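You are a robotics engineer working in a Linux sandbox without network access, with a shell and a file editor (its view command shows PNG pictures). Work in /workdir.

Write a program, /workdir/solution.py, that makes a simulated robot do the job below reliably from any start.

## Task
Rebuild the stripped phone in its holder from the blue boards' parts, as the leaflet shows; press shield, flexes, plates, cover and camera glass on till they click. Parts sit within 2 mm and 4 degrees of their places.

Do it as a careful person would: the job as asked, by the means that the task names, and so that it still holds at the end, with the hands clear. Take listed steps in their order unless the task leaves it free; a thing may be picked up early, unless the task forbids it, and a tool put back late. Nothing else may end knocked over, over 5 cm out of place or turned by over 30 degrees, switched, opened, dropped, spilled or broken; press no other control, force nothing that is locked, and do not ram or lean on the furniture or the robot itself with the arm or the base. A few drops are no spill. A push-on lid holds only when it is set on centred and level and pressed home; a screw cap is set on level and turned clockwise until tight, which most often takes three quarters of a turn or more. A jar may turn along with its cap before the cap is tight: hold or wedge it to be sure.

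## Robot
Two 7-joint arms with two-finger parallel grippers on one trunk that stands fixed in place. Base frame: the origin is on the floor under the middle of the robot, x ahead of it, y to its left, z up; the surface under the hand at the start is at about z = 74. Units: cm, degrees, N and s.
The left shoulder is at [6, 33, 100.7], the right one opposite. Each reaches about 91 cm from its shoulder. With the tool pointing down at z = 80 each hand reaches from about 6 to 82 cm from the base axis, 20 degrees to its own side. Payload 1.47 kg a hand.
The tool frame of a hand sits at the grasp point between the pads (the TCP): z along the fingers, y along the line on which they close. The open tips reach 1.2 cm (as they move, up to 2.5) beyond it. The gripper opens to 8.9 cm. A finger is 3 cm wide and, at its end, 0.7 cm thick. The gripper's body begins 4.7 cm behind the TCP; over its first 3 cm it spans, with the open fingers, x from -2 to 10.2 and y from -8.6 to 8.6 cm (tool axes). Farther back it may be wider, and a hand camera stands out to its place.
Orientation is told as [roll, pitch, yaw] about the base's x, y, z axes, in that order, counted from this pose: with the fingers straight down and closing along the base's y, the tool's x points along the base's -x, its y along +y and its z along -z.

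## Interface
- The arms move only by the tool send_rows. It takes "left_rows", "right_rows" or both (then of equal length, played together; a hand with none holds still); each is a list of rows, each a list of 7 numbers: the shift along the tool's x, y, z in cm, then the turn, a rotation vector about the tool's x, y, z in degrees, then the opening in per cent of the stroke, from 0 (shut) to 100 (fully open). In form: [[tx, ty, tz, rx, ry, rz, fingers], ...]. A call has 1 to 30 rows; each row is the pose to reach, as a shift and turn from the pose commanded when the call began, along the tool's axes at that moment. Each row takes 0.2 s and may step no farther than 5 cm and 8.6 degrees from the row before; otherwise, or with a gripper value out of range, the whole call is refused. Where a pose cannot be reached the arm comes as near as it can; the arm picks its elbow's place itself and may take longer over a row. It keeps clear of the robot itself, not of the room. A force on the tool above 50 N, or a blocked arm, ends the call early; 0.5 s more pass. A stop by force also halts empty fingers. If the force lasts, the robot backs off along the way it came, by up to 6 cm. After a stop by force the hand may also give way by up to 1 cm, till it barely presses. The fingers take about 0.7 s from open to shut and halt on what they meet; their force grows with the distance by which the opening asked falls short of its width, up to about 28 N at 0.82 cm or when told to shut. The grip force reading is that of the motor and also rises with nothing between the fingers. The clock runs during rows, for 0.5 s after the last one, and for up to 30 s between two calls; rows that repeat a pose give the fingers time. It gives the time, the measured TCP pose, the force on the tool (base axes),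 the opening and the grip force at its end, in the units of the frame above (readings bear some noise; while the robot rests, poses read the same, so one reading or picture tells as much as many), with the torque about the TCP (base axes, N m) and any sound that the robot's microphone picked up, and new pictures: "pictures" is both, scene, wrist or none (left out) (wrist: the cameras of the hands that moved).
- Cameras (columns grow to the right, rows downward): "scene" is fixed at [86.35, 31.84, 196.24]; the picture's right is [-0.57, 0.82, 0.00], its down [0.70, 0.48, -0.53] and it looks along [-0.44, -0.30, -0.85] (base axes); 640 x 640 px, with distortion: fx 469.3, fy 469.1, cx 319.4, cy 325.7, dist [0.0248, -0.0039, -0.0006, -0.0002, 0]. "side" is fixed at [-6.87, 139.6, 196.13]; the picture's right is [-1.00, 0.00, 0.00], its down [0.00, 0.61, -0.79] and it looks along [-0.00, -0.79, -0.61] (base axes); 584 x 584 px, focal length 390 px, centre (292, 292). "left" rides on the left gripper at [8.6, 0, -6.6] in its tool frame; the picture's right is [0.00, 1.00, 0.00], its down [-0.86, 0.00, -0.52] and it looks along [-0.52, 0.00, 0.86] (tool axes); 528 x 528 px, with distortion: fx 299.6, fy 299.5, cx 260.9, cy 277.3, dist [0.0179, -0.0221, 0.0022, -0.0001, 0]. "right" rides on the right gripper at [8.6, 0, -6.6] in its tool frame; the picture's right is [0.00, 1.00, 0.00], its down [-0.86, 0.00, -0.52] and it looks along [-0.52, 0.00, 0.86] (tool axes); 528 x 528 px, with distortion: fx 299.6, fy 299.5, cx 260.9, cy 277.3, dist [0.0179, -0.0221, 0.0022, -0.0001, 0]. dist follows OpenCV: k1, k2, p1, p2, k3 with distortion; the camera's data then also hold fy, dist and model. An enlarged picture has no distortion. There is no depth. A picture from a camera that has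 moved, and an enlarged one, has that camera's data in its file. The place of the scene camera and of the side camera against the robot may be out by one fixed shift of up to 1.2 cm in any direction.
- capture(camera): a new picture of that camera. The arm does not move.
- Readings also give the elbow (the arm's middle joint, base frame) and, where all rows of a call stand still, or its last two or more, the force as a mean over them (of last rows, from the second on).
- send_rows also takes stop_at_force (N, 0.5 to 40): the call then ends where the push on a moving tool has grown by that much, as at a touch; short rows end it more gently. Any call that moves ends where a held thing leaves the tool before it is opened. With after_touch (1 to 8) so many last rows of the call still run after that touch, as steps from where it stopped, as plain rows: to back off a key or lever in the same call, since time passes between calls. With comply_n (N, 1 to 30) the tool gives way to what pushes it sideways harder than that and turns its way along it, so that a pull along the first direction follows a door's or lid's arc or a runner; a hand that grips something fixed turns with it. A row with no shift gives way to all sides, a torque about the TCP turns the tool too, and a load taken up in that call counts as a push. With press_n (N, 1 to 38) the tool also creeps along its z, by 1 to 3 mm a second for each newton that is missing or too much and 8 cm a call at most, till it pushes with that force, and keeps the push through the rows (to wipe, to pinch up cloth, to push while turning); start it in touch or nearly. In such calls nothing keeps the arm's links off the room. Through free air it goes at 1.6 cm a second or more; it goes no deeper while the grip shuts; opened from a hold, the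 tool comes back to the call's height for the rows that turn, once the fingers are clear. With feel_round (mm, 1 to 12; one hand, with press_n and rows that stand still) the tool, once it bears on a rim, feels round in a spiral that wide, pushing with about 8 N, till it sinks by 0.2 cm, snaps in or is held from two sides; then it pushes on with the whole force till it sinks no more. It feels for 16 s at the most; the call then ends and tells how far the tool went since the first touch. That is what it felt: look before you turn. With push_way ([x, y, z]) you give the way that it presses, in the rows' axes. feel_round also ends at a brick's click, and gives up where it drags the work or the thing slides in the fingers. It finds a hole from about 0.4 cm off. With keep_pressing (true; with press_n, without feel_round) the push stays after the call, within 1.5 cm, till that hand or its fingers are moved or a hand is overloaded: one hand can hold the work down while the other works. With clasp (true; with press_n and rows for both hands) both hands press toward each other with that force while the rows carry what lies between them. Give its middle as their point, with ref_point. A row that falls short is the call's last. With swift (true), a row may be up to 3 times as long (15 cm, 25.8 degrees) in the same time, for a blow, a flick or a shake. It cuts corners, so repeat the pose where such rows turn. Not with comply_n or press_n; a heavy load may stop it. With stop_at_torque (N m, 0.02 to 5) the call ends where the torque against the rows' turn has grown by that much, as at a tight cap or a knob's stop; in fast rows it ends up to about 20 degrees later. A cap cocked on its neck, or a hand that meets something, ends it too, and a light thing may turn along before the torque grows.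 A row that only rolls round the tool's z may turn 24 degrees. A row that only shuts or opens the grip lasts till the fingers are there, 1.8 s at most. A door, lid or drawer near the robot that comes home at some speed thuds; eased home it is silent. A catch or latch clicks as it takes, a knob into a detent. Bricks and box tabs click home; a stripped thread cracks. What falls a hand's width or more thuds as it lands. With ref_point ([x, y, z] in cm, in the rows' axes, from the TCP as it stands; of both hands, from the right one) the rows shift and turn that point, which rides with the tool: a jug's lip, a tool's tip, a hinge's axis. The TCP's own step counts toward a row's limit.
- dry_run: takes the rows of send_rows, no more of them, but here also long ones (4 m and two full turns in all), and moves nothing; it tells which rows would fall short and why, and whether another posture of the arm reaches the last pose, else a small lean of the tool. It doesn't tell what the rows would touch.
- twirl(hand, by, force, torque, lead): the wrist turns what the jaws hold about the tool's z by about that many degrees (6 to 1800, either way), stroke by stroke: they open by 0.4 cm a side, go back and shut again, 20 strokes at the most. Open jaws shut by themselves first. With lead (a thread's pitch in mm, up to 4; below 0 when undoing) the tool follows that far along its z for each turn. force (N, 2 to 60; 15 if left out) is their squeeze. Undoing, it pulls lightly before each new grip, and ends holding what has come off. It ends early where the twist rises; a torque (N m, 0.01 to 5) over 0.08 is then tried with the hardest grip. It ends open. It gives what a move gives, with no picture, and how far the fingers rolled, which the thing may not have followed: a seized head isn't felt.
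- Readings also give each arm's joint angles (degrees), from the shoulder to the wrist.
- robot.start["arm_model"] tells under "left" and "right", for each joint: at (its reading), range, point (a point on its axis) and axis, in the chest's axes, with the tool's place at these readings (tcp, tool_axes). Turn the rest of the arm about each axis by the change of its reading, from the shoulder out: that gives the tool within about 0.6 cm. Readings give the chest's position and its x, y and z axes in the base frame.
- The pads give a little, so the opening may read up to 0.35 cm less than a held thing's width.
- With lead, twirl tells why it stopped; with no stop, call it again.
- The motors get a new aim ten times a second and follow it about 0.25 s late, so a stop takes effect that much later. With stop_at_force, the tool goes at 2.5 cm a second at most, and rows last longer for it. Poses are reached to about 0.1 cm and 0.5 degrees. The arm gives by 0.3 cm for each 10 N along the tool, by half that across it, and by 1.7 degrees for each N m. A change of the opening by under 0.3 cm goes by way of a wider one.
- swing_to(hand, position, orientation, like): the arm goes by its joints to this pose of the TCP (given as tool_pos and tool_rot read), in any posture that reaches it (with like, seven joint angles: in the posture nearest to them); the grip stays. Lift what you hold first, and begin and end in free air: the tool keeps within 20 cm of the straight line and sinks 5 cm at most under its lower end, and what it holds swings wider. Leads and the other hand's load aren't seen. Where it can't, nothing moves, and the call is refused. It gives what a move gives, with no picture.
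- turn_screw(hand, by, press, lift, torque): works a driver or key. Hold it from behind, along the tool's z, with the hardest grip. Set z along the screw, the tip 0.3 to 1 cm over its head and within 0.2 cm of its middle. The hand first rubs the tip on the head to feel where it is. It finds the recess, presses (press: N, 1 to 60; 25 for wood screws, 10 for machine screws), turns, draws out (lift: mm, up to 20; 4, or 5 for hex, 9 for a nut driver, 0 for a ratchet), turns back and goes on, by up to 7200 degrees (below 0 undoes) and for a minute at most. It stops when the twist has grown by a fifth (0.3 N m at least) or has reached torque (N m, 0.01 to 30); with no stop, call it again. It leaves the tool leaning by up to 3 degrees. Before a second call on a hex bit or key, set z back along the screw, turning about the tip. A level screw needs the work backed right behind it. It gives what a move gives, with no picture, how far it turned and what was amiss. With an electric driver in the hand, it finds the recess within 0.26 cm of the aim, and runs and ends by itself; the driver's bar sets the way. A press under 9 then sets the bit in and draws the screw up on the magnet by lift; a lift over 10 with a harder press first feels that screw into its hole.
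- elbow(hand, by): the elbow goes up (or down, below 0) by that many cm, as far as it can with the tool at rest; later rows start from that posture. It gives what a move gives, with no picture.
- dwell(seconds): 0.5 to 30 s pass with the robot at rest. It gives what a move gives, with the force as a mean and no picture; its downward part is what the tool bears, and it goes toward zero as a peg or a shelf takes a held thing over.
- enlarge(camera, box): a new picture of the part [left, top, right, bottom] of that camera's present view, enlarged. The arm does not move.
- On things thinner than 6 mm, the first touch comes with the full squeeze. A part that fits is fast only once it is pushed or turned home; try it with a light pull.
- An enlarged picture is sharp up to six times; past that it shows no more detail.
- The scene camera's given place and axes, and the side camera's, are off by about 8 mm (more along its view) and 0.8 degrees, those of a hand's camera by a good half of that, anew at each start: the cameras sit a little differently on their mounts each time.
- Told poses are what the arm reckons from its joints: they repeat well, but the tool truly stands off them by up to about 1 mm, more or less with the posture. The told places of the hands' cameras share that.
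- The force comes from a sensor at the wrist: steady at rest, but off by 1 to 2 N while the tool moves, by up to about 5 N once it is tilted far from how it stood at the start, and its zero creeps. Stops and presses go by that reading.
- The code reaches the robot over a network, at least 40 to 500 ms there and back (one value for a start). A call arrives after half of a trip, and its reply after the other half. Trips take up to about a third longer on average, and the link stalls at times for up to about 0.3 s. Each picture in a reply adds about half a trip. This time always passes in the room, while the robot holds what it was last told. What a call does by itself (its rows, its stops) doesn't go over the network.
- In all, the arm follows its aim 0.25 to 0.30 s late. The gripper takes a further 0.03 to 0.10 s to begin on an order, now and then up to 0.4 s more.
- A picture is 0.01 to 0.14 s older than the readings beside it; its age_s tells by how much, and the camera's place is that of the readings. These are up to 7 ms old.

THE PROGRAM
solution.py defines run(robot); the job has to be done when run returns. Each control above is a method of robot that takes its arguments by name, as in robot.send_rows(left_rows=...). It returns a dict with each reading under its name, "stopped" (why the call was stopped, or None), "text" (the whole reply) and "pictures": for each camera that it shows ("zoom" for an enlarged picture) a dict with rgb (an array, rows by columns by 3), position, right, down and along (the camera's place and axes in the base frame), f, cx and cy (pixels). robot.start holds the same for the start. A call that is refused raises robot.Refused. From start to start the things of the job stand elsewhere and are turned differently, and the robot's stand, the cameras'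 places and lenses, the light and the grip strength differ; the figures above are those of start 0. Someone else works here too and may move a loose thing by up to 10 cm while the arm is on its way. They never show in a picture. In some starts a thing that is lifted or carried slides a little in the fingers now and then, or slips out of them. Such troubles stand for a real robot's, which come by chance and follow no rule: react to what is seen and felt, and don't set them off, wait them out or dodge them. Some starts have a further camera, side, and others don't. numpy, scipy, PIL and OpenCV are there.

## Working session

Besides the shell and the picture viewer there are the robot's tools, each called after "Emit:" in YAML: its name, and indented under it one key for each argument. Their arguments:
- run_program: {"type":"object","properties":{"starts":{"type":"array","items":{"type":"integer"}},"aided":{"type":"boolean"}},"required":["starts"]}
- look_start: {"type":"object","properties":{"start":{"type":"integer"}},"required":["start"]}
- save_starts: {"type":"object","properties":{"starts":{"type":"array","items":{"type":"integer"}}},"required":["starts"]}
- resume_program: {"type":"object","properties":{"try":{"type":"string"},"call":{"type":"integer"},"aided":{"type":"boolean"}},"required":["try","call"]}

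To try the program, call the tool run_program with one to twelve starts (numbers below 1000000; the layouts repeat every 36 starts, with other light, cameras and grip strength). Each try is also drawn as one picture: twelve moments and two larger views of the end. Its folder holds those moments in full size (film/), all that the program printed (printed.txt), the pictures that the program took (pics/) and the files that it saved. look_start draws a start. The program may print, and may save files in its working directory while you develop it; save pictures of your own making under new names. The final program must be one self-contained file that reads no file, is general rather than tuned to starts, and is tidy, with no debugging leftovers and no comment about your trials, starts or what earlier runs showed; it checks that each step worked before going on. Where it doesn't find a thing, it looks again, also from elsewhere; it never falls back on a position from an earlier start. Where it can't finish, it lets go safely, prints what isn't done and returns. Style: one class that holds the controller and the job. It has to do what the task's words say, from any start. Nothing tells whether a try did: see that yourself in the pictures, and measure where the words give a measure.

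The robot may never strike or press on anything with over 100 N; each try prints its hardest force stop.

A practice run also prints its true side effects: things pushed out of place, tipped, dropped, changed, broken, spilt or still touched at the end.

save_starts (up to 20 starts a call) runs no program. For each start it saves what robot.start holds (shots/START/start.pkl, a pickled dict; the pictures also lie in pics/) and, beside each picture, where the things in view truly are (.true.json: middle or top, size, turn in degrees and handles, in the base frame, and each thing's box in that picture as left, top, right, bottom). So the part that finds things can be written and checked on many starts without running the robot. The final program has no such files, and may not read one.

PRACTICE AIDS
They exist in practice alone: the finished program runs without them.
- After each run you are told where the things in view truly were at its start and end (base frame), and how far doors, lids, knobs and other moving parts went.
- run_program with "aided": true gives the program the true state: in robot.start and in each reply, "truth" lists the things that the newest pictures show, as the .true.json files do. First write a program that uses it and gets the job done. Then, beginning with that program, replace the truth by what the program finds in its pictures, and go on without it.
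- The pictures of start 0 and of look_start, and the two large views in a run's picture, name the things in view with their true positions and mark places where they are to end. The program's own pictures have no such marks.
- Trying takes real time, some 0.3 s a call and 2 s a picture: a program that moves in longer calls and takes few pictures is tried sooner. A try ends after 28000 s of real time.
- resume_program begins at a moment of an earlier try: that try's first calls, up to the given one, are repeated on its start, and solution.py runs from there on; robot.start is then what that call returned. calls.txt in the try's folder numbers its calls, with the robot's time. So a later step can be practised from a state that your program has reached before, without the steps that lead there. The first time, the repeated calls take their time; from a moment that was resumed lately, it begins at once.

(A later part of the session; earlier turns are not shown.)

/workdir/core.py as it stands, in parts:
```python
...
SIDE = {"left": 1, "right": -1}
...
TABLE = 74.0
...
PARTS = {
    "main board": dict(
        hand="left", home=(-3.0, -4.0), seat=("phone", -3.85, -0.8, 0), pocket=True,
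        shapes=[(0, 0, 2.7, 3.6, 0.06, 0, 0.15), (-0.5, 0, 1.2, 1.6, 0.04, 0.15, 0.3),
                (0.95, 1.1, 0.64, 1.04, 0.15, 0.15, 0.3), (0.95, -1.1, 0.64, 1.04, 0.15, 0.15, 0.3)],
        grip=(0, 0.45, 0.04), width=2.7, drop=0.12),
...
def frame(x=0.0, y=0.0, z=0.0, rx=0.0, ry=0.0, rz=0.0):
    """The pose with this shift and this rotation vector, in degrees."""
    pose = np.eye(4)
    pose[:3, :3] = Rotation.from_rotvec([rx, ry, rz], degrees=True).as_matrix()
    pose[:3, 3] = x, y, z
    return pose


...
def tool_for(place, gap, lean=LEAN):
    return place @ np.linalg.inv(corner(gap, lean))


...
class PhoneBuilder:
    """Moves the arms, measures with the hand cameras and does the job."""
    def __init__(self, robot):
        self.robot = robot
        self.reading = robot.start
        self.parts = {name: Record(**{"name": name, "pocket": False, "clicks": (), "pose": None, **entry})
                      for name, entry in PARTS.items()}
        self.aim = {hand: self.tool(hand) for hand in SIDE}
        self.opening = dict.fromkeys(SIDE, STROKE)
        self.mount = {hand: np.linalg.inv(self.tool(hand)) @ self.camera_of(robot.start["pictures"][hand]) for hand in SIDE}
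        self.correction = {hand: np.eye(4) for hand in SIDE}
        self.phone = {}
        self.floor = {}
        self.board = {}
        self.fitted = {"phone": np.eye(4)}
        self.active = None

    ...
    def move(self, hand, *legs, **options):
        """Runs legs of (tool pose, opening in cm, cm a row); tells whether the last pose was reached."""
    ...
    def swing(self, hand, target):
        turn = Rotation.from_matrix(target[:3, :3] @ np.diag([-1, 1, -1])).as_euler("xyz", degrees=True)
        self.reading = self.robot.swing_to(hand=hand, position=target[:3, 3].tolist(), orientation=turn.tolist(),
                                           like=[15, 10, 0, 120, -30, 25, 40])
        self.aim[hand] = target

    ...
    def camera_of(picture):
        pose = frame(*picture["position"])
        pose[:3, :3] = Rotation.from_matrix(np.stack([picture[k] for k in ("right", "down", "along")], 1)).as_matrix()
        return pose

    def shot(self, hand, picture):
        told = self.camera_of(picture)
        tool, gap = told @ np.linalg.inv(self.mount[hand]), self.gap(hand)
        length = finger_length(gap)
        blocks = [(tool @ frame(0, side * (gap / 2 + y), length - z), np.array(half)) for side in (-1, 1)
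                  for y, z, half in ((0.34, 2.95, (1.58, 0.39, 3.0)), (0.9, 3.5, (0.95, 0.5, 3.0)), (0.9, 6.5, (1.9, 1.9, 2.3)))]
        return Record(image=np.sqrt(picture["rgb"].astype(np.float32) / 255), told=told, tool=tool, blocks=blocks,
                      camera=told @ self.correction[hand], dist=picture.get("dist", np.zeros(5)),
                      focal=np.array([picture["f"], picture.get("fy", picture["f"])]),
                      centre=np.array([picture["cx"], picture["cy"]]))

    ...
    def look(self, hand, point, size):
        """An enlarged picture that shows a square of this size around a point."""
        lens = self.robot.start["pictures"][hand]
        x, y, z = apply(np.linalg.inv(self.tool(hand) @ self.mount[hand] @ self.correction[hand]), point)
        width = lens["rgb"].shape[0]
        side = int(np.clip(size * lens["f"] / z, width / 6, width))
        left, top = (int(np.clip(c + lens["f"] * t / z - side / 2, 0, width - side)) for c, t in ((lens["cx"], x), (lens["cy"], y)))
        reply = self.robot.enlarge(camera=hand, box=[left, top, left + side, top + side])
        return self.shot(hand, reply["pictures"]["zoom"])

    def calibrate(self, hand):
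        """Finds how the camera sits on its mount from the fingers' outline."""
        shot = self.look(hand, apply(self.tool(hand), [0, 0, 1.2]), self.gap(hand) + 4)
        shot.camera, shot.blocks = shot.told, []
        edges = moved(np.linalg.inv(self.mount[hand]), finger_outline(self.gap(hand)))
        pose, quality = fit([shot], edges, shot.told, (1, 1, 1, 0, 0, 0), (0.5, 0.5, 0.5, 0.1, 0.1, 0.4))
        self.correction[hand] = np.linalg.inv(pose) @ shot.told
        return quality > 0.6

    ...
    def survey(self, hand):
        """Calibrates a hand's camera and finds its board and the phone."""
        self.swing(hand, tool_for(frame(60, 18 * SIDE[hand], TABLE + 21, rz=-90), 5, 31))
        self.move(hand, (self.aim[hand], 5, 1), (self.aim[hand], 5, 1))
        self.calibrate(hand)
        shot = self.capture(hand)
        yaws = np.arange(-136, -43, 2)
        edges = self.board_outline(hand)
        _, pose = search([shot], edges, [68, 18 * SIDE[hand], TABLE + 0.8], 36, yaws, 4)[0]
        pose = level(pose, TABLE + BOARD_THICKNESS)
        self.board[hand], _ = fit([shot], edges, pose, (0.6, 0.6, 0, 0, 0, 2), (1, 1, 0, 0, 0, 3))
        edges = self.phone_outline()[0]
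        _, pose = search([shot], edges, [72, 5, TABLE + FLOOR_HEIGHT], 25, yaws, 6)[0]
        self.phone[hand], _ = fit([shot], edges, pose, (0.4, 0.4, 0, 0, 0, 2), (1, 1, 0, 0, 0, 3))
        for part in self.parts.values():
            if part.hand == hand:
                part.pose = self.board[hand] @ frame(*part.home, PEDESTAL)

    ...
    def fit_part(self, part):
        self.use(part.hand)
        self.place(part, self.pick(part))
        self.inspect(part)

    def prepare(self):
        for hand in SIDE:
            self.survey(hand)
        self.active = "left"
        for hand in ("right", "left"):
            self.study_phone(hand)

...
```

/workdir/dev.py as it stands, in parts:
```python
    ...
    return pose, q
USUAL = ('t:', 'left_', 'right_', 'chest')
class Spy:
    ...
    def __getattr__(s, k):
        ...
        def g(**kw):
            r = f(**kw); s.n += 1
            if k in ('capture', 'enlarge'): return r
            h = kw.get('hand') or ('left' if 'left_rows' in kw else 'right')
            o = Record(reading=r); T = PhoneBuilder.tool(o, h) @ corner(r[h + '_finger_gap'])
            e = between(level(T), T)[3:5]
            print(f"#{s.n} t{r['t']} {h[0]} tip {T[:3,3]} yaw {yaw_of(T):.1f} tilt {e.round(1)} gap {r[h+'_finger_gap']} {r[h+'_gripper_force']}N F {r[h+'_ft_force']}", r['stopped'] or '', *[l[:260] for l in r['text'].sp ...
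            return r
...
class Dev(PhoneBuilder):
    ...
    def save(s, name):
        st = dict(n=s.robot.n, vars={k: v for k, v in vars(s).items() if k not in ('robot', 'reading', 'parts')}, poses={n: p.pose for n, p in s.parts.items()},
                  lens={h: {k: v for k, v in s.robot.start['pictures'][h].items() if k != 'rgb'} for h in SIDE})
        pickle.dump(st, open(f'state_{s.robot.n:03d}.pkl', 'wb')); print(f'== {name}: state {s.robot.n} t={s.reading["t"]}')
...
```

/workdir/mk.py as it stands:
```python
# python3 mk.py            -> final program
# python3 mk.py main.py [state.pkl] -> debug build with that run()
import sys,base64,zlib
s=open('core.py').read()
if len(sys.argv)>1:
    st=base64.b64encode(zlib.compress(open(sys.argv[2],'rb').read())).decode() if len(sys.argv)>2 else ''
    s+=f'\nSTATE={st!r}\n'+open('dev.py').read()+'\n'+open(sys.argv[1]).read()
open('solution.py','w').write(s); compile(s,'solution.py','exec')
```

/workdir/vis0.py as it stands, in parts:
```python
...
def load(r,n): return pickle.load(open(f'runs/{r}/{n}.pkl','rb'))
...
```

View /workdir/tmp/a.png

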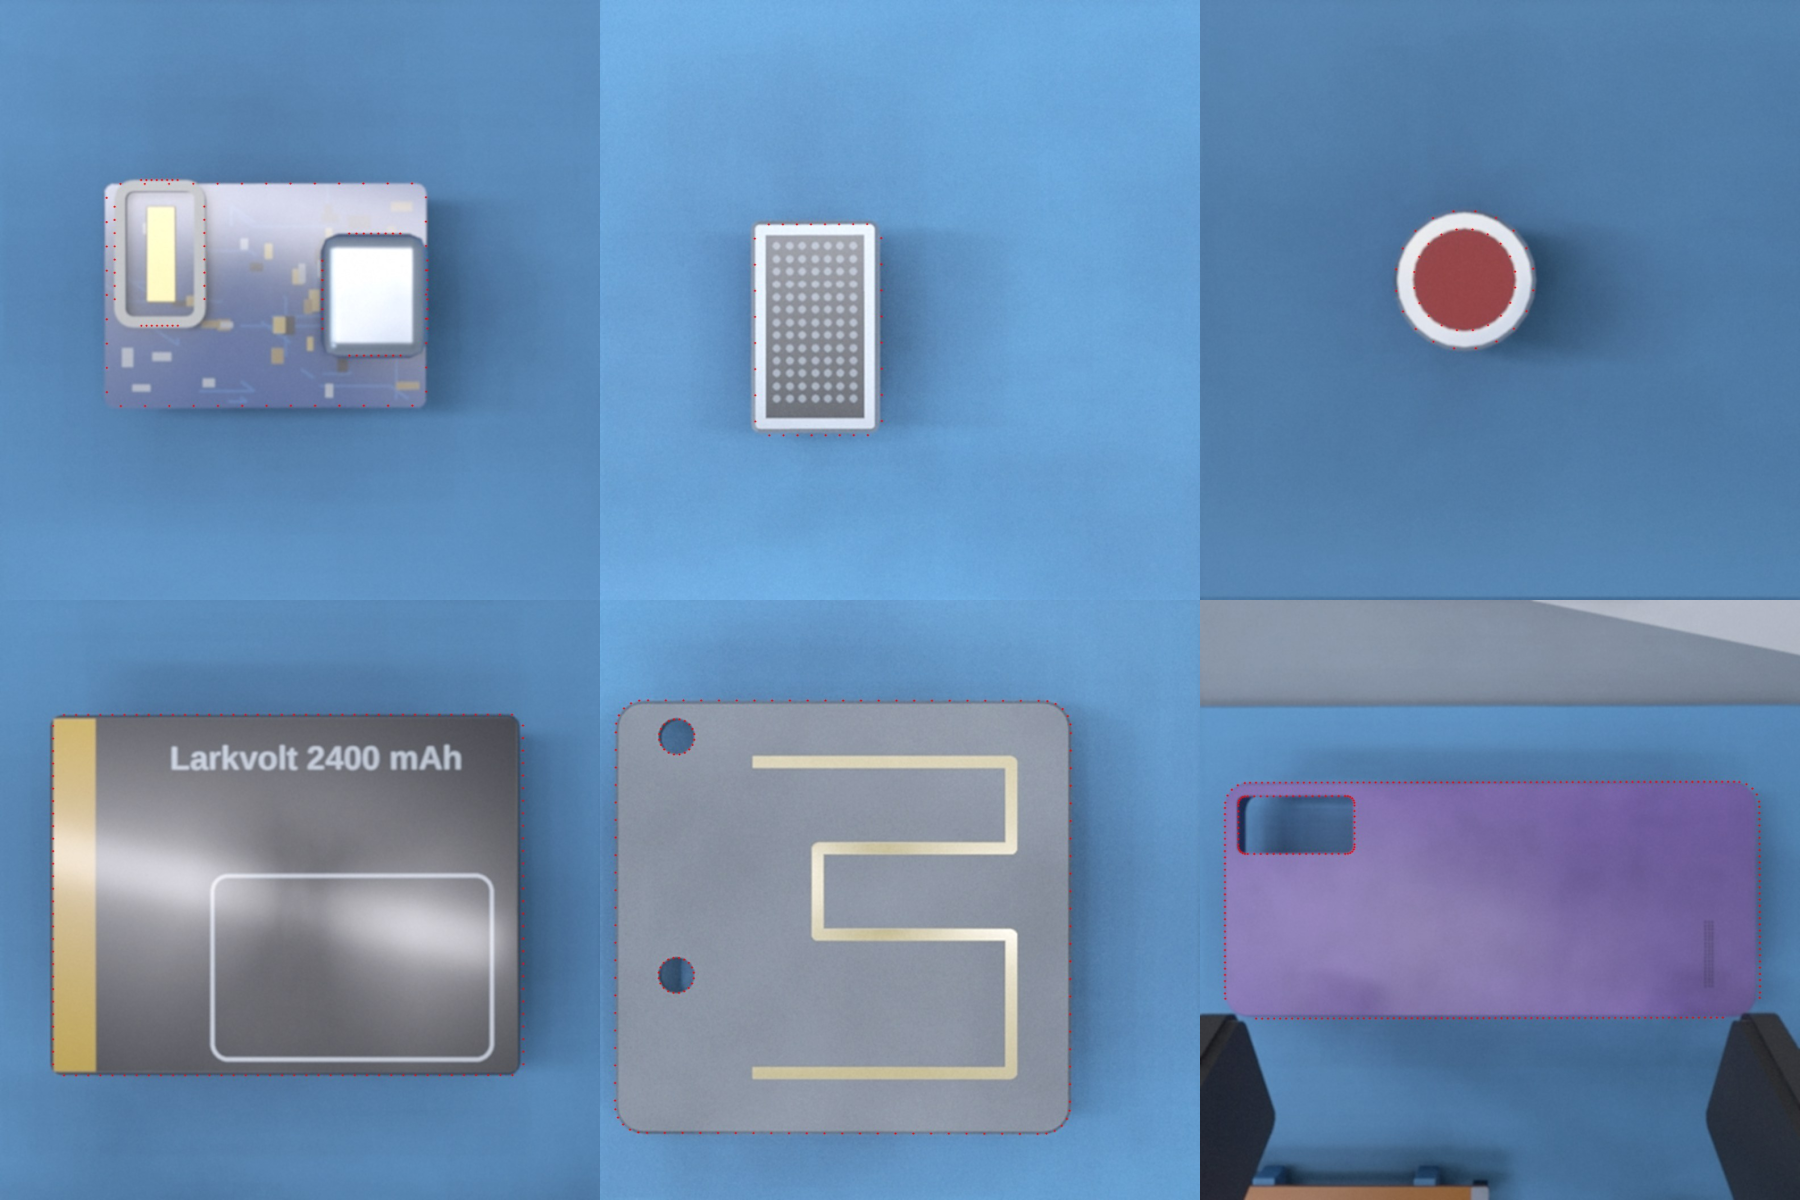

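```bash
cd /workdir; python3 - <<'E'
import pickle
a=pickle.load(open('runs/006_start0/dock_top.pkl','rb'));b=pickle.load(open('runs/006_start0/dock_topz.pkl','rb'))
for k in ('position','right','down','along'): print(a[k],b[k])
s=open('core.py').read()
s=s.replace('''        self.correction = {hand: np.eye(4) for hand in SIDE}
''','')
s=s.replace('''        told = self.camera_of(picture)
        tool, gap = told @ np.linalg.inv(self.mount[hand]), self.gap(hand)
''','''        tool, gap = self.tool(hand), self.gap(hand)
''')
s=s.replace('''/ 255), told=told, tool=tool, blocks=blocks,
                      camera=told @ self.correction[hand],''','''/ 255), tool=tool, blocks=blocks,
                      camera=tool @ self.mount[hand],''')
s=s.replace(' @ self.mount[hand] @ self.correction[hand]), point)',' @ self.mount[hand]), point)')
s=s.replace('''        shot.camera, shot.blocks = shot.told, []
''','''        shot.blocks = []
''')
s=s.replace('edges, shot.told, (1,','edges, shot.camera, (1,')
s=s.replace('''self.correction[hand] = np.linalg.inv(pose) @ shot.told''','''self.mount[hand] = self.mount[hand] @ np.linalg.inv(pose) @ shot.camera''')
s=s.replace('''tool_for(frame(60, 18 * SIDE[hand], TABLE + 21, rz=-90), 5, 31))
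        self.move(hand, (self.aim[hand], 5, 1), (self.aim[hand], 5, 1))
        self.calibrate(hand)
''','''tool_for(frame(60, 18 * SIDE[hand], TABLE + 21, rz=-90), 5, 31))
        self.move(hand, (self.aim[hand], 6, 1))
        self.calibrate(hand)
''')
open('core.py','w').write(s)
E
cat > m1.py <<'E'
def run(robot):
    b=Dev(robot); b.prepare()
    for n in list(PARTS)[:5]: b.fit_part(b.parts[n])
    b.save('end')
E
python3 mk.py m1.py
```

```text
[ 62.36 -21.28  90.59] [ 62.37 -21.28  90.59]
[ 0.2056 -0.9786 -0.0011] [ 0.2055 -0.9787 -0.001 ]
[-0.9786 -0.2056 -0.003 ] [-0.9787 -0.2055 -0.003 ]
[ 0.0028  0.0017 -1.    ] [ 0.0028  0.0017 -1.    ]
```

Emit:
run_program:
  starts: [0]

```text
start 0: the program ran to its end; ended at 161 s after 115 calls; force stops 0; side effects: none; picture: runs/012_start0/film.png
truly, at the start (base frame, cm): green main board middle [60.7, 19.8, 75.5], turned -83.0 degrees; blue dock board middle [62.3, -21.3, 75.5], turned -78.0 degrees; ear speaker middle [53.1, 20.0, 75.5], turned -83.0 degrees; front camera middle [53.6, 15.9, 75.6], turned -83.0 degrees; main camera middle [54.1, 11.7, 75.7], turned -83.0 degrees; wide camera middle [58.0, 12.2, 75.7], turned -83.0 degrees; speaker box middle [63.4, -26.6, 75.6], turned -78.0 degrees; coin motor middle [64.2, -30.9, 75.5], turned -78.0 degrees; headphone jack middle [65.1, -34.8, 75.6], turned -78.0 degrees; slim battery middle [68.4, -21.4, 75.5], turned -78.0 degrees; charging coil middle [69.8, -31.5, 75.4], turned -78.0 degrees; chip shield middle [62.2, 13.9, 75.3], turned -83.0 degrees; long flex middle [74.2, -21.4, 75.2], turned -78.0 degrees; battery flex middle [74.8, -31.1, 75.2], turned -78.0 degrees; board cover plate middle [67.7, 19.8, 75.4],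 turned -83.0 degrees; dock cover plate middle [69.4, 14.2, 75.4], turned -83.0 degrees
truly, at the end (base frame, cm): green main board middle [73.7, 2.4, 75.8], turned -90.0 degrees; blue dock board middle [74.5, -6.7, 75.9], turned -90.0 degrees; ear speaker middle [74.3, 4.4, 75.9], turned -90.0 degrees; front camera middle [72.4, 4.5, 75.9], turned -90.0 degrees; main camera middle [54.1, 11.7, 75.7], turned -83.0 degrees; wide camera middle [76.4, 2.8, 76.0], turned -90.0 degrees; speaker box middle [63.4, -26.6, 75.6], turned -78.0 degrees; coin motor middle [64.2, -30.9, 75.5], turned -78.0 degrees; headphone jack middle [65.1, -34.8, 75.6], turned -78.0 degrees; slim battery middle [68.4, -21.4, 75.5], turned -78.0 degrees; charging coil middle [69.8, -31.5, 75.4], turned -78.0 degrees; chip shield middle [62.2, 13.9, 75.3], turned -83.0 degrees; long flex middle [74.2, -21.4, 75.2], turned -78.0 degrees; battery flex middle [74.8, -31.1, 75.2], turned -78.0 degrees; board cover plate middle [67.7, 19.8, 75.4], turned -83.0 degrees; dock cover plate middle [69.4, 14.2, 75.4], turned -83.0 degrees
t145.2 l tip [57.993 12.106 75.543] yaw -83.3 tilt [ 0.  -0.4] gap 1.08 9.6N F [2.0, -0.5, 1.3]  left joints allow a turn about the tool's z of: [360.0, -90.0]
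#103 t146.8 l tip [57.943 12.166 77.333] yaw -83.3 tilt [ 0.  -0.4] gap 1.08 9.6N F [1.7, -0.3, 1.1]  left joints allow a turn about the tool's z of: [310.0, -50.0]
#104 t149.4 l tip [76.341  2.517 76.961] yaw -89.9 tilt [-0.1 -0.5] gap 1.08 9.7N F [1.9, -0.9, 1.0]  left joints allow a turn about the tool's z of: [260.0, -80.0]
  fit f030_wide_camera q=1.00 d=[ 0.045 -0.025  0.    -0.     0.     0.693] at [76.284  2.515 76.721] -89.18
  fit f031_wide_camera q=0.86 d=[ 0.038  0.055  0.015  0.     0.    -0.048] at [74.477 -1.602 75.704] -89.91
#106 t150.9 l tip [76.456  2.635 76.203] yaw -90.9 tilt [ 0.  -0.5] gap 1.08 9.2N F [1.8, -0.5, 1.2]  left joints allow a turn about the tool's z of: [260.0, -80.0]
#107 t152.0 l tip [76.446  2.635 76.203] yaw -90.9 tilt [ 0.  -0.5] gap 1.08 9.6N F [1.7, -0.4, 1.4]  left joints allow a turn about the tool's z of: [260.0, -80.0]
#108 t153.1 l tip [76.446  2.591 76.113] yaw -90.4 tilt [ 0.  -0.5] gap 1.08 9.8N F [1.3, -0.3, 1.3]  left joints allow a turn about the tool's z of: [260.0, -80.0]
#109 t154.2 l tip [76.526  2.661 76.173] yaw -90.4 tilt [ 0.  -0.5] gap 1.08 9.3N F [1.7, -0.4, 0.8]  left joints allow a turn about the tool's z of: [260.0, -80.0]
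#110 t155.3 l tip [76.466  2.592 76.238] yaw -90.8 tilt [ 0.4 -0.1] gap 1.08 9.4N F [1.9, -0.6, 1.3]  left joints allow a turn about the tool's z of: [260.0, -80.0]
#111 t156.4 l tip [76.451  2.662 76.121] yaw -90.6 tilt [-0.1 -0.2] gap 1.08 9.5N F [1.8, -0.7, 1.1]  left joints allow a turn about the tool's z of: [260.0, -80.0]
#112 t157.3 l tip [76.446  2.676 76.013] yaw -90.5 tilt [ 0.  -0.1] gap 1.08 9.3N F [1.7, -0.5, 1.1]  left joints allow a turn about the tool's z of: [260.0, -80.0]
#113 t158.7 l tip [76.534  2.722 76.008] yaw -90.6 tilt [-0.1 -0.2] gap 1.24 0.0N F [1.9, -0.7, 1.1]  left joints allow a turn about the tool's z of: [260.0, -80.0]
#114 t160.6 l tip [76.55   2.695 77.589] yaw -90.6 tilt [ 0.  -0.1] gap 3.25 0.0N F [1.6, -0.4, 1.0]  left joints allow a turn about the tool's z of: [260.0, -80.0]
  fit f032_wide_camera q=0.96 d=[-0.117 -0.029 -0.34   0.     0.     0.024] at [76.39   2.766 75.339] -89.89
  fit f033_wide_camera q=0.78 d=[-0.071  0.038  0.02   0.     0.001  0.352] at [74.514 -1.531 75.724] -89.56
RESULT wide camera [-0.034 -0.04  -0.36  -0.    -0.001 -0.329]
== end: state 115 t=160.6
```

```bash
cd /workdir; cut -c1-330 runs/012*/printed.txt
```

```text
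#1 t4.5 l tip [59.463 18.047 95.919] yaw -90.0 tilt [-14.2  -0.1] gap 8.88 0.1N F [0.7, -0.2, 1.3] 
#2 t5.6 l tip [59.892 18.05  95.146] yaw -89.9 tilt [-14.2  -0. ] gap 6.0 0.1N F [0.9, -0.4, 0.9]  left joints allow a turn about the tool's z of: [200.0, -140.0]
  fit f001_ q=0.89 d=[-0.382  0.243 -0.293  0.01   0.03   0.021] at [ 63.836  18.299 108.066] -89.93
  fit f002_ q=0.95 d=[ 0.061 -0.026  0.     0.     0.     0.835] at [64.981 17.186 74.5  ] -83.16
  fit f003_ q=0.98 d=[-0.037 -0.007  0.     0.     0.    -0.061] at [74.493 -1.63  75.65 ] -90.06
#5 t11.6 r tip [ 59.456 -18.029  95.888] yaw -89.8 tilt [-14.1   0.1] gap 8.88 0.1N F [-0.4, -0.3, 0.1] 
#6 t12.9 r tip [ 59.887 -17.987  95.146] yaw -89.8 tilt [-14.1   0.1] gap 6.0 0.0N F [-0.3, -0.3, 0.2]  right joints allow a turn about the tool's z of: [140.0, -200.0]
  fit f004_ q=0.99 d=[-0.215 -0.065 -0.438  0.015  0.027 -0.099] at [ 64.166 -17.8   108.269] -89.73
  fit f005_ q=0.93 d=[-0.115  0.029  0.     0.     0.    -0.186] at [ 74.754 -25.381  74.5  ] -78.19
  fit f006_ q=0.98 d=[ 0.069  0.072  0.     0.     0.    -0.   ] at [74.405 -1.569 75.65 ] -90.00
#9 t16.3 l tip [51.947 29.946 90.046] yaw -90.0 tilt [-14.1  -0.1] gap 6.0 0.0N F [1.2, -0.5, 0.7]  left joints allow a turn about the tool's z of: [230.0, -220.0]
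#10 t18.5 r tip [74.044 -2.336 77.632] yaw -90.2 tilt [-0.2 -0.1] gap 1.0 0.1N F [-0.4, 0.0, 0.0]  right joints allow a turn about the tool's z of: [180.0, -270.0]
  fit f007_ q=1.00 d=[-0.065  0.039 -0.038 -0.11  -0.197  0.017] at [74.444 -1.504 75.612] -89.98
#12 t21.4 r tip [74.149 -2.376 75.673] yaw -90.2 tilt [-0.1 -0.1] gap 1.0 0.1N F [-0.1, -0.1, 0.2] stopped in row 8 (right hand): the force on the tool changed by as much as was asked; the commanded pose now lies on the row's line, as far along as the tool got right joints allow a turn about the tool's z of: [180.0, -270.0] stop
#13 t22.5 r tip [74.084 -2.339 77.637] yaw -89.7 tilt [0.2 0.1] gap 1.0 0.0N F [-0.3, -0.1, 0.1]  right joints allow a turn about the tool's z of: [180.0, -270.0]
#14 t25.0 r tip [ 51.96  -30.046  89.808] yaw -89.4 tilt [-13.8   0.1] gap 1.0 0.0N F [-0.1, -0.1, 0.0]  right joints allow a turn about the tool's z of: [220.0, -230.0]
#15 t28.1 l tip [74.069 -2.469 77.571] yaw -89.9 tilt [-0.3 -0. ] gap 1.0 0.1N F [1.7, -0.4, 1.2]  left joints allow a turn about the tool's z of: [260.0, -170.0]
  fit f008_ q=1.00 d=[-0.08  -0.023 -0.032 -0.194 -0.244 -0.051] at [74.47  -1.55  75.618] -90.11
#17 t30.9 l tip [74.154 -2.458 75.692] yaw -89.8 tilt [-0.2 -0. ] gap 1.0 0.0N F [2.0, -0.1, 2.0] stopped in row 8 (left hand): the force on the tool changed by as much as was asked; the commanded pose now lies on the row's line, as far along as the tool got left joints allow a turn about the tool's z of: [270.0, -170.0] stopped
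#18 t32.0 l tip [74.154 -2.388 77.722] yaw -90.4 tilt [-0.2 -0.1] gap 1.0 0.1N F [2.2, -0.1, 1.9]  left joints allow a turn about the tool's z of: [260.0, -170.0]
== main board: state 18 t=32.0
#19 t34.7 l tip [61.117 19.811 77.334] yaw -83.3 tilt [ 0.1 -0.1] gap 3.52 0.0N F [2.0, -0.2, 1.3]  left joints allow a turn about the tool's z of: [360.0, -30.0]
  fit f009_main_board q=0.99 d=[-0.033  0.002  0.     0.     0.    -0.09 ] at [60.65  19.722 75.3  ] -83.25
#21 t35.9 l tip [61.097 19.811 76.964] yaw -83.3 tilt [ 0.1 -0.1] gap 3.52 0.0N F [1.7, -0.3, 1.5]  left joints allow a turn about the tool's z of: [360.0, -30.0]
#22 t38.4 l tip [61.157 19.811 74.504] yaw -83.3 tilt [ 0.1 -0.1] gap 3.52 0.4N F [1.4, 0.1, 1.8] stopped in row 9 (left hand): the force on the tool changed by as much as was asked; the commanded pose now lies on the row's line, as far along as the tool got left joints allow a turn about the tool's z of: [360.0, -30.0] stopped 
#23 t39.7 l tip [60.995 19.789 75.332] yaw -83.4 tilt [-0.1  0.3] gap 3.52 0.0N F [1.9, -0.1, 1.1]  left joints allow a turn about the tool's z of: [360.0, -30.0]
#24 t40.8 l tip [61.03  19.784 75.296] yaw -83.4 tilt [-0.1  0.3] gap 2.68 7.4N F [1.8, 0.0, 1.0]  left joints allow a turn about the tool's z of: [360.0, -30.0]
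#25 t42.3 l tip [61.06  19.744 77.126] yaw -83.4 tilt [-0.1  0.3] gap 2.68 7.1N F [1.6, -0.1, 1.0]  left joints allow a turn about the tool's z of: [360.0, -40.0]
#26 t45.2 l tip [74.007  2.254 76.654] yaw -90.3 tilt [-0.3  0.1] gap 2.68 6.4N F [1.7, -0.4, 1.4]  left joints allow a turn about the tool's z of: [270.0, -180.0]
  fit f010_main_board q=0.95 d=[-0.004 -0.025  0.     0.    -0.     0.198] at [73.597  2.243 76.663] -89.90
  fit f011_main_board q=1.00 d=[ 0.004  0.03   0.062  0.     0.003 -0.006] at [74.5   -1.553 75.68 ] -90.12
#28 t46.6 l tip [74.017  2.269 75.934] yaw -90.7 tilt [-0.3  0.1] gap 2.68 6.7N F [1.7, -0.4, 1.3]  left joints allow a turn about the tool's z of: [270.0, -180.0]
#29 t47.8 l tip [74.097  2.351 75.939] yaw -90.8 tilt [0.1 0.4] gap 2.68 7.2N F [1.9, -0.3, 0.8]  left joints allow a turn about the tool's z of: [270.0, -180.0]
#30 t48.8 l tip [74.206  2.289 76.069] yaw -90.2 tilt [0.1 0.4] gap 2.68 6.7N F [1.8, 0.2, 1.0]  left joints allow a turn about the tool's z of: [270.0, -180.0]
#31 t50.0 l tip [74.047  2.324 76.014] yaw -90.3 tilt [-0.3  0.1] gap 2.68 6.3N F [2.0, -0.4, 1.0]  left joints allow a turn about the tool's z of: [270.0, -180.0]
#32 t51.1 l tip [74.117  2.329 76.034] yaw -90.7 tilt [-0.3  0.1] gap 2.68 6.8N F [1.7, -0.4, 1.2]  left joints allow a turn about the tool's z of: [270.0, -180.0]
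#33 t52.2 l tip [74.117  2.221 75.969] yaw -90.8 tilt [0.1 0.4] gap 2.68 6.5N F [1.8, -0.2, 1.2]  left joints allow a turn about the tool's z of: [270.0, -180.0]
#34 t53.1 l tip [74.057  2.315 75.834] yaw -90.2 tilt [-0.3  0.1] gap 2.68 6.9N F [1.6, -0.1, 2.1]  left joints allow a turn about the tool's z of: [270.0, -180.0]
#35 t54.5 l tip [74.08   2.351 75.82 ] yaw -90.2 tilt [-0.3  0.1] gap 2.88 0.4N F [0.9, -0.5, 1.7]  left joints allow a turn about the tool's z of: [270.0, -180.0]
#36 t55.8 l tip [73.973  2.375 77.478] yaw -90.2 tilt [-0.3  0.1] gap 4.88 0.1N F [1.7, 0.1, 1.4]  left joints allow a turn about the tool's z of: [270.0, -180.0]
  fit f012_main_board q=0.97 d=[-0.019 -0.012  0.042 -0.    -0.    -0.055] at [73.697  2.317 75.708] -90.17
  fit f013_main_board q=0.82 d=[-0.023 -0.002 -0.001  0.    -0.001 -0.045] at [74.499 -1.531 75.679] -90.16
RESULT main board [ 0.004 -0.013  0.043 -0.     0.001 -0.01 ]
== dock board: state 37 t=55.8
#38 t59.5 l tip [51.968 29.874 90.056] yaw -89.7 tilt [-14.1   0.1] gap 4.88 0.1N F [1.2, -0.1, 0.8]  left joints allow a turn about the tool's z of: [230.0, -220.0]
#39 t61.9 r tip [ 62.206 -21.281  77.297] yaw -77.7 tilt [ 0.3 -0.2] gap 3.12 0.0N F [0.1, 0.0, -0.2]  right joints allow a turn about the tool's z of: [300.0, -300.0]
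  fit f014_dock_board q=0.71 d=[ 0.03  -0.004  0.     0.     0.     0.129] at [ 62.247 -21.286  75.3  ] -78.06
#41 t63.2 r tip [ 62.196 -21.291  76.947] yaw -77.7 tilt [ 0.3 -0.2] gap 3.12 0.0N F [-0.3, -0.2, -0.2]  right joints allow a turn about the tool's z of: [300.0, -300.0]
#42 t65.5 r tip [ 62.176 -21.331  74.517] yaw -77.7 tilt [ 0.3 -0.2] gap 3.12 0.1N F [0.0, -0.2, 0.4] stopped in row 8 (right hand): the force on the tool changed by as much as was asked; the commanded pose now lies on the row's line, as far along as the tool got right joints allow a turn about the tool's z of: [300.0, -300.0] s
#43 t66.8 r tip [ 62.281 -21.249  75.331] yaw -78.2 tilt [-0.2  0.1] gap 3.12 0.0N F [0.2, -0.1, -0.2]  right joints allow a turn about the tool's z of: [300.0, -300.0]
#44 t68.0 r tip [ 62.305 -21.244  75.316] yaw -78.2 tilt [-0.2  0.1] gap 2.28 6.7N F [-0.1, -0.2, -0.2]  right joints allow a turn about the tool's z of: [300.0, -300.0]
#45 t69.5 r tip [ 62.25  -21.305  77.115] yaw -78.2 tilt [-0.3  0.1] gap 2.28 6.7N F [-0.3, -0.2, -0.1]  right joints allow a turn about the tool's z of: [300.0, -300.0]
#46 t72.2 r tip [74.516 -6.688 76.612] yaw -90.2 tilt [-0.5  0.3] gap 2.28 7.1N F [-0.1, -0.1, -0.2]  right joints allow a turn about the tool's z of: [190.0, -270.0]
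  fit f015_dock_board q=0.76 d=[-0.037 -0.022  0.    -0.     0.    -0.583] at [74.428 -6.68  76.614] -90.63
  fit f016_dock_board q=0.77 d=[-0.008  0.033 -0.024 -0.001  0.     0.266] at [74.477 -1.497 75.588] -89.72
#48 t73.7 r tip [74.625 -6.752 76.022] yaw -89.1 tilt [-0.5  0.4] gap 2.28 6.8N F [-0.2, -0.2, -0.3]  right joints allow a turn about the tool's z of: [190.0, -270.0]
#49 t74.8 r tip [74.58  -6.703 76.116] yaw -89.2 tilt [-0.2 -0.1] gap 2.28 6.8N F [-0.3, 0.0, 0.2]  right joints allow a turn about the tool's z of: [190.0, -270.0]
#50 t76.0 r tip [74.605 -6.819 76.027] yaw -89.7 tilt [-0.1 -0.1] gap 2.28 6.3N F [0.0, -0.1, 0.1]  right joints allow a turn about the tool's z of: [190.0, -270.0]
#51 t77.1 r tip [74.59  -6.693 76.016] yaw -89.2 tilt [-0.2 -0.1] gap 2.28 6.7N F [-0.4, -0.4, -0.5]  right joints allow a turn about the tool's z of: [200.0, -270.0]
#52 t78.2 r tip [74.53  -6.773 76.046] yaw -89.2 tilt [-0.2 -0.1] gap 2.28 6.6N F [0.0, 0.0, -0.2]  right joints allow a turn about the tool's z of: [200.0, -270.0]
#53 t79.3 r tip [74.675 -6.783 76.125] yaw -89.2 tilt [-0.3  0.4] gap 2.28 6.0N F [-0.1, 0.0, -0.2]  right joints allow a turn about the tool's z of: [200.0, -270.0]
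#54 t80.2 r tip [74.575 -6.673 75.875] yaw -89.2 tilt [-0.3  0.4] gap 2.28 6.6N F [-0.3, -0.1, 0.8]  right joints allow a turn about the tool's z of: [190.0, -270.0]
#55 t81.6 r tip [74.562 -6.693 75.878] yaw -89.2 tilt [-0.3  0.4] gap 2.44 0.1N F [-0.3, 0.0, -0.1]  right joints allow a turn about the tool's z of: [190.0, -270.0]
#56 t82.9 r tip [74.395 -6.705 77.506] yaw -89.2 tilt [-0.3  0.4] gap 4.44 0.0N F [0.0, 0.4, -0.2]  right joints allow a turn about the tool's z of: [190.0, -270.0]
  fit f017_dock_board q=0.81 d=[-0.028 -0.046  0.089 -0.     0.    -0.486] at [74.457 -6.718 75.695] -90.20
  fit f018_dock_board q=0.70 d=[-0.028 -0.037 -0.012 -0.    -0.    -0.053] at [74.44  -1.469 75.576] -89.77
RESULT dock board [-0.    -0.004  0.101  0.     0.    -0.433]
== front camera: state 57 t=82.9
#58 t86.3 r tip [ 51.928 -29.871  89.995] yaw -90.2 tilt [-13.9   0.2] gap 4.44 0.0N F [-0.1, -0.1, -0.3]  right joints allow a turn about the tool's z of: [220.0, -230.0]
#59 t90.1 l tip [53.469 15.728 77.325] yaw -82.9 tilt [0. 0.] gap 1.68 0.0N F [1.8, -0.3, 1.3]  left joints allow a turn about the tool's z of: [310.0, -40.0]
  fit f019_front_camera q=0.97 d=[-0.026 -0.004  0.     0.     0.    -0.051] at [53.556 15.843 75.3  ] -83.22
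#61 t91.3 l tip [53.499 15.718 76.975] yaw -82.9 tilt [0. 0.] gap 1.68 0.1N F [2.1, -0.4, 1.4]  left joints allow a turn about the tool's z of: [320.0, -40.0]
#62 t93.9 l tip [53.448 15.778 74.495] yaw -82.9 tilt [0. 0.] gap 1.64 0.0N F [2.1, -0.2, 1.5] stopped in row 9 (left hand): the force on the tool changed by as much as was asked; the commanded pose now lies on the row's line, as far along as the tool got left joints allow a turn about the tool's z of: [360.0, -90.0] stopped in 
#63 t95.2 l tip [53.569 15.842 75.525] yaw -83.4 tilt [0. 0.] gap 1.68 0.1N F [2.2, -0.5, 0.9]  left joints allow a turn about the tool's z of: [320.0, -40.0]
#64 t96.3 l tip [53.557 15.841 75.527] yaw -83.4 tilt [0. 0.] gap 0.92 8.6N F [2.0, -0.8, 1.1]  left joints allow a turn about the tool's z of: [320.0, -40.0]
#65 t97.8 l tip [53.577 15.821 77.297] yaw -83.4 tilt [0. 0.] gap 0.92 8.9N F [2.0, -0.1, 0.9]  left joints allow a turn about the tool's z of: [320.0, -40.0]
#66 t100.8 l tip [72.502  4.444 76.844] yaw -90.5 tilt [-0.2 -0. ] gap 0.92 8.4N F [2.2, -0.3, 1.0]  left joints allow a turn about the tool's z of: [270.0, -80.0]
  fit f020_front_camera q=0.97 d=[ 0.002 -0.003  0.     0.     0.    -0.412] at [72.497  4.445 76.612] -90.73
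  fit f021_front_camera q=0.78 d=[-0.027  0.004 -0.019 -0.001 -0.002  0.121] at [74.503 -1.504 75.66 ] -90.04
#68 t102.2 l tip [72.462  4.397 76.074] yaw -90.0 tilt [-0.2 -0.1] gap 0.92 8.8N F [1.4, -0.3, 1.5]  left joints allow a turn about the tool's z of: [270.0, -110.0]
#69 t103.3 l tip [72.482  4.427 76.194] yaw -90.0 tilt [-0.2 -0.1] gap 0.92 9.2N F [1.9, 0.0, 0.7]  left joints allow a turn about the tool's z of: [280.0, -110.0]
#70 t104.5 l tip [72.442  4.497 76.149] yaw -89.5 tilt [0.2 0.2] gap 0.92 9.2N F [1.5, -0.4, 1.3]  left joints allow a turn about the tool's z of: [280.0, -70.0]
#71 t105.6 l tip [72.502  4.435 76.159] yaw -89.9 tilt [0.2 0.3] gap 0.92 8.7N F [1.8, 0.0, 1.2]  left joints allow a turn about the tool's z of: [280.0, -110.0]
#72 t106.7 l tip [72.422  4.507 76.064] yaw -90.0 tilt [-0.2 -0.1] gap 0.92 8.4N F [2.2, -0.3, 1.0]  left joints allow a turn about the tool's z of: [280.0, -110.0]
#73 t107.8 l tip [72.422  4.35  76.204] yaw -90.0 tilt [-0.2  0. ] gap 0.92 9.4N F [1.6, -0.1, 0.9]  left joints allow a turn about the tool's z of: [280.0, -110.0]
#74 t108.9 l tip [72.462  4.468 75.939] yaw -89.6 tilt [ 0.2 -0.1] gap 0.92 8.9N F [1.3, -0.4, 1.5]  left joints allow a turn about the tool's z of: [280.0, -70.0]
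#75 t110.4 l tip [72.455  4.468 75.986] yaw -89.6 tilt [ 0.2 -0.1] gap 1.04 0.0N F [2.0, -0.5, 1.5]  left joints allow a turn about the tool's z of: [280.0, -70.0]
#76 t112.2 l tip [72.494  4.478 77.553] yaw -89.6 tilt [ 0.3 -0.1] gap 3.04 0.1N F [1.6, -0.6, 1.3]  left joints allow a turn about the tool's z of: [270.0, -80.0]
  fit f022_front_camera q=0.77 d=[ 0.005  0.016  0.136  0.     0.    -0.067] at [72.473  4.443 75.777] -90.11
  fit f023_front_camera q=0.68 d=[ 0.068  0.019  0.039 -0.001  0.002  0.041] at [74.522 -1.572 75.699] -90.00
RESULT front camera [-0.065  0.001  0.096  0.001 -0.002 -0.108]
== ear speaker: state 77 t=112.2
#78 t115.2 l tip [53.354 20.    77.209] yaw -82.9 tilt [ 0.3 -0.2] gap 1.64 0.1N F [2.0, 0.0, 1.3]  left joints allow a turn about the tool's z of: [320.0, -100.0]
  fit f024_ear_speaker q=0.50 d=[-0.002  0.006  0.     0.     0.    -0.052] at [53.068 19.991 75.3  ] -83.22
#80 t116.4 l tip [53.309 20.012 76.927] yaw -82.9 tilt [ 0.2 -0.1] gap 1.64 0.0N F [1.5, -0.6, 1.1]  left joints allow a turn about the tool's z of: [360.0, -100.0]
#81 t118.7 l tip [53.379 19.982 74.507] yaw -82.9 tilt [ 0.2 -0.1] gap 1.64 0.1N F [1.8, -0.2, 1.4] stopped in row 8 (left hand): the force on the tool changed by as much as was asked; the commanded pose now lies on the row's line, as far along as the tool got left joints allow a turn about the tool's z of: [360.0, -100.0] stopp
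#82 t120.0 l tip [53.35  20.056 75.527] yaw -83.4 tilt [ 0.2 -0.1] gap 1.64 0.1N F [1.6, -0.1, 0.9]  left joints allow a turn about the tool's z of: [360.0, -100.0]
#83 t121.1 l tip [53.342 20.026 75.538] yaw -83.3 tilt [0.1 0.1] gap 0.92 9.8N F [1.8, -0.3, 1.5]  left joints allow a turn about the tool's z of: [360.0, -100.0]
#84 t122.6 l tip [53.382 20.096 77.378] yaw -83.3 tilt [0.1 0.1] gap 0.92 9.2N F [2.0, 0.0, 1.2]  left joints allow a turn about the tool's z of: [320.0, -100.0]
#85 t125.7 l tip [74.552  4.305 76.917] yaw -90.4 tilt [0. 0.] gap 0.92 9.1N F [1.7, -0.3, 1.3]  left joints allow a turn about the tool's z of: [270.0, -80.0]
  fit f025_ear_speaker q=0.47 d=[-0.     0.097  0.    -0.     0.    -3.842] at [74.374  4.304 76.686] -94.13
  fit f026_ear_speaker q=0.75 d=[-0.058 -0.044 -0.013 -0.    -0.001 -0.091] at [74.478 -1.514 75.686] -90.09
#87 t127.1 l tip [74.401  4.429 76.097] yaw -86.6 tilt [ 0.  -0.1] gap 0.92 9.4N F [1.8, -0.5, 1.0]  left joints allow a turn about the tool's z of: [270.0, -80.0]
#88 t128.2 l tip [74.421  4.419 76.147] yaw -86.6 tilt [ 0.  -0.1] gap 0.92 9.5N F [1.8, -0.1, 1.0]  left joints allow a turn about the tool's z of: [270.0, -70.0]
#89 t129.3 l tip [74.51   4.507 76.192] yaw -86.1 tilt [0.4 0.1] gap 0.92 9.1N F [2.0, -0.3, 1.3]  left joints allow a turn about the tool's z of: [270.0, -70.0]
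#90 t130.4 l tip [74.43   4.479 76.147] yaw -86.3 tilt [0.  0.3] gap 0.92 8.9N F [1.8, -0.5, 1.3]  left joints allow a turn about the tool's z of: [270.0, -80.0]
#91 t131.5 l tip [74.53   4.409 76.187] yaw -86.3 tilt [0.  0.3] gap 0.92 8.9N F [1.5, 0.0, 0.9]  left joints allow a turn about the tool's z of: [270.0, -80.0]
#92 t132.6 l tip [74.456  4.449 76.09 ] yaw -86.3 tilt [ 0.3 -0.1] gap 0.92 9.4N F [1.7, -0.4, 1.0]  left joints allow a turn about the tool's z of: [270.0, -70.0]
#93 t133.6 l tip [74.445  4.425 76.028] yaw -86.4 tilt [0.1 0.2] gap 0.92 8.8N F [1.8, -0.7, 1.3]  left joints allow a turn about the tool's z of: [270.0, -80.0]
#94 t135.1 l tip [74.433  4.439 76.014] yaw -86.3 tilt [0.  0.3] gap 1.04 0.0N F [2.0, -0.4, 1.6]  left joints allow a turn about the tool's z of: [270.0, -80.0]
#95 t136.4 l tip [74.397  4.434 77.61 ] yaw -86.4 tilt [0.  0.2] gap 3.04 0.2N F [2.0, -0.5, 0.9]  left joints allow a turn about the tool's z of: [270.0, -80.0]
  fit f027_ear_speaker q=1.00 d=[ 0.024 -0.089 -0.377 -0.     0.     0.418] at [74.197  4.411 75.285] -89.67
  fit f028_ear_speaker q=0.81 d=[ 0.05  -0.056  0.003  0.    -0.     0.227] at [74.421 -1.564 75.69 ] -89.86
RESULT ear speaker [-0.027 -0.009 -0.38  -0.     0.     0.191]
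== wide camera: state 96 t=136.4
#97 t139.1 l tip [57.974 12.127 77.393] yaw -83.2 tilt [-0.1  0.1] gap 1.84 0.1N F [2.1, -0.1, 1.2]  left joints allow a turn about the tool's z of: [310.0, -50.0]
  fit f029_wide_camera q=1.00 d=[-0.031  0.026  0.     0.     0.    -0.067] at [57.957 12.146 75.3  ] -83.23
#99 t140.2 l tip [58.008 12.161 77.022] yaw -83.2 tilt [-0.2  0.1] gap 1.84 0.0N F [1.8, -0.9, 1.4]  left joints allow a turn about the tool's z of: [310.0, -50.0]
#100 t142.8 l tip [57.968 12.171 74.502] yaw -83.2 tilt [-0.2  0.1] gap 1.84 0.1N F [1.9, -0.5, 1.9] stopped in row 9 (left hand): the force on the tool changed by as much as was asked; the commanded pose now lies on the row's line, as far along as the tool got left joints allow a turn about the tool's z of: [320.0, -90.0] stopp
#101 t144.1 l tip [58.001 12.107 75.545] yaw -83.3 tilt [ 0.  -0.4] gap 1.84 0.0N F [1.8, -0.4, 1.5]  left joints allow a turn about the tool's z of: [360.0, -90.0]
#102 t145.2 l tip [57.993 12.106 75.543] yaw -83.3 tilt [ 0.  -0.4] gap 1.08 9.6N F [2.0, -0.5, 1.3]  left joints allow a turn about the tool's z of: [360.0, -90.0]
#103 t146.8 l tip [57.943 12.166 77.333] yaw -83.3 tilt [ 0.  -0.4] gap 1.08 9.6N F [1.7, -0.3, 1.1]  left joints allow a turn about the tool's z of: [310.0, -50.0]
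#104 t149.4 l tip [76.341  2.517 76.961] yaw -89.9 tilt [-0.1 -0.5] gap 1.08 9.7N F [1.9, -0.9, 1.0]  left joints allow a turn about the tool's z of: [260.0, -80.0]
  fit f030_wide_camera q=1.00 d=[ 0.045 -0.025  0.    -0.     0.     0.693] at [76.284  2.515 76.721] -89.18
  fit f031_wide_camera q=0.86 d=[ 0.038  0.055  0.015  0.     0.    -0.048] at [74.477 -1.602 75.704] -89.91
#106 t150.9 l tip [76.456  2.635 76.203] yaw -90.9 tilt [ 0.  -0.5] gap 1.08 9.2N F [1.8, -0.5, 1.2]  left joints allow a turn about the tool's z of: [260.0, -80.0]
#107 t152.0 l tip [76.446  2.635 76.203] yaw -90.9 tilt [ 0.  -0.5] gap 1.08 9.6N F [1.7, -0.4, 1.4]  left joints allow a turn about the tool's z of: [260.0, -80.0]
#108 t153.1 l tip [76.446  2.591 76.113] yaw -90.4 tilt [ 0.  -0.5] gap 1.08 9.8N F [1.3, -0.3, 1.3]  left joints allow a turn about the tool's z of: [260.0, -80.0]
#109 t154.2 l tip [76.526  2.661 76.173] yaw -90.4 tilt [ 0.  -0.5] gap 1.08 9.3N F [1.7, -0.4, 0.8]  left joints allow a turn about the tool's z of: [260.0, -80.0]
#110 t155.3 l tip [76.466  2.592 76.238] yaw -90.8 tilt [ 0.4 -0.1] gap 1.08 9.4N F [1.9, -0.6, 1.3]  left joints allow a turn about the tool's z of: [260.0, -80.0]
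#111 t156.4 l tip [76.451  2.662 76.121] yaw -90.6 tilt [-0.1 -0.2] gap 1.08 9.5N F [1.8, -0.7, 1.1]  left joints allow a turn about the tool's z of: [260.0, -80.0]
#112 t157.3 l tip [76.446  2.676 76.013] yaw -90.5 tilt [ 0.  -0.1] gap 1.08 9.3N F [1.7, -0.5, 1.1]  left joints allow a turn about the tool's z of: [260.0, -80.0]
#113 t158.7 l tip [76.534  2.722 76.008] yaw -90.6 tilt [-0.1 -0.2] gap 1.24 0.0N F [1.9, -0.7, 1.1]  left joints allow a turn about the tool's z of: [260.0, -80.0]
#114 t160.6 l tip [76.55   2.695 77.589] yaw -90.6 tilt [ 0.  -0.1] gap 3.25 0.0N F [1.6, -0.4, 1.0]  left joints allow a turn about the tool's z of: [260.0, -80.0]
  fit f032_wide_camera q=0.96 d=[-0.117 -0.029 -0.34   0.     0.     0.024] at [76.39   2.766 75.339] -89.89
  fit f033_wide_camera q=0.78 d=[-0.071  0.038  0.02   0.     0.001  0.352] at [74.514 -1.531 75.724] -89.56
RESULT wide camera [-0.034 -0.04  -0.36  -0.    -0.001 -0.329]
== end: state 115 t=160.6
```

```bash
cd /workdir; python3 - <<'E'
s=open('dev.py').read()
s=s.replace("USUAL = ('t:', 'left_', 'right_', 'chest')","USUAL = ('t:', 'left_', 'right_', 'chest', 'left joints allow', 'right joints allow', 'stopped in')")
s=s.replace("r['stopped'] or '',","str(r['stopped'] or '')[:75],")
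open('dev.py','w').write(s)
E
cat > m2.py <<'E'
def run(robot):
    b=PhoneBuilder(robot); h='right'
    T0=tool_for(frame(72,0,80,rz=-90),1); b.swing(h,frame(z=12)@T0); b.move(h,(T0,1,4))
    def W(d):
        T=T0.copy(); T[:3,3]+=d[:3]; T[:3,:3]=frame(0,0,0,*d[3:])[:3,:3]@T0[:3,:3]; return T
    def go(tag,*ds):
        b.move(h,*[(W(np.array(d,float)),1,5) for d in ds]); T=b.tool(h)
        r=np.r_[T[:3,3]-T0[:3,3],Rotation.from_matrix(T[:3,:3]@T0[:3,:3].T).as_rotvec(degrees=True)]
        print(tag,np.array(ds[-1],float).round(2),'->',r.round(2),b.reading[h+'_joint angles'])
    e=np.eye(6); big=np.array([0,0,.6,1.5,1.5,1.5])
    go('0',0*big)
    for k in (5,3,4):
        for s in (.2,.4,.6,.8,1.0,1.2): go('ramp',s*e[k])
        go('reset',big,0*big)
    for s in (.04,.08,.12,.16,.2): go('x',s*e[0])
    rng=np.random.default_rng(0)
    for tag,j in (('z.2',.2*e[2]),('z.5',.5*e[2]),('z1',1*e[2]),('big',big),('mid',big*.6)):
        for i in range(8):
            d=rng.uniform(-1,1,6)*[.1,.1,.05,.4,.4,.4]; go(tag,d+j,d)
E
python3 mk.py m2.py
```

```text
(no output)
```

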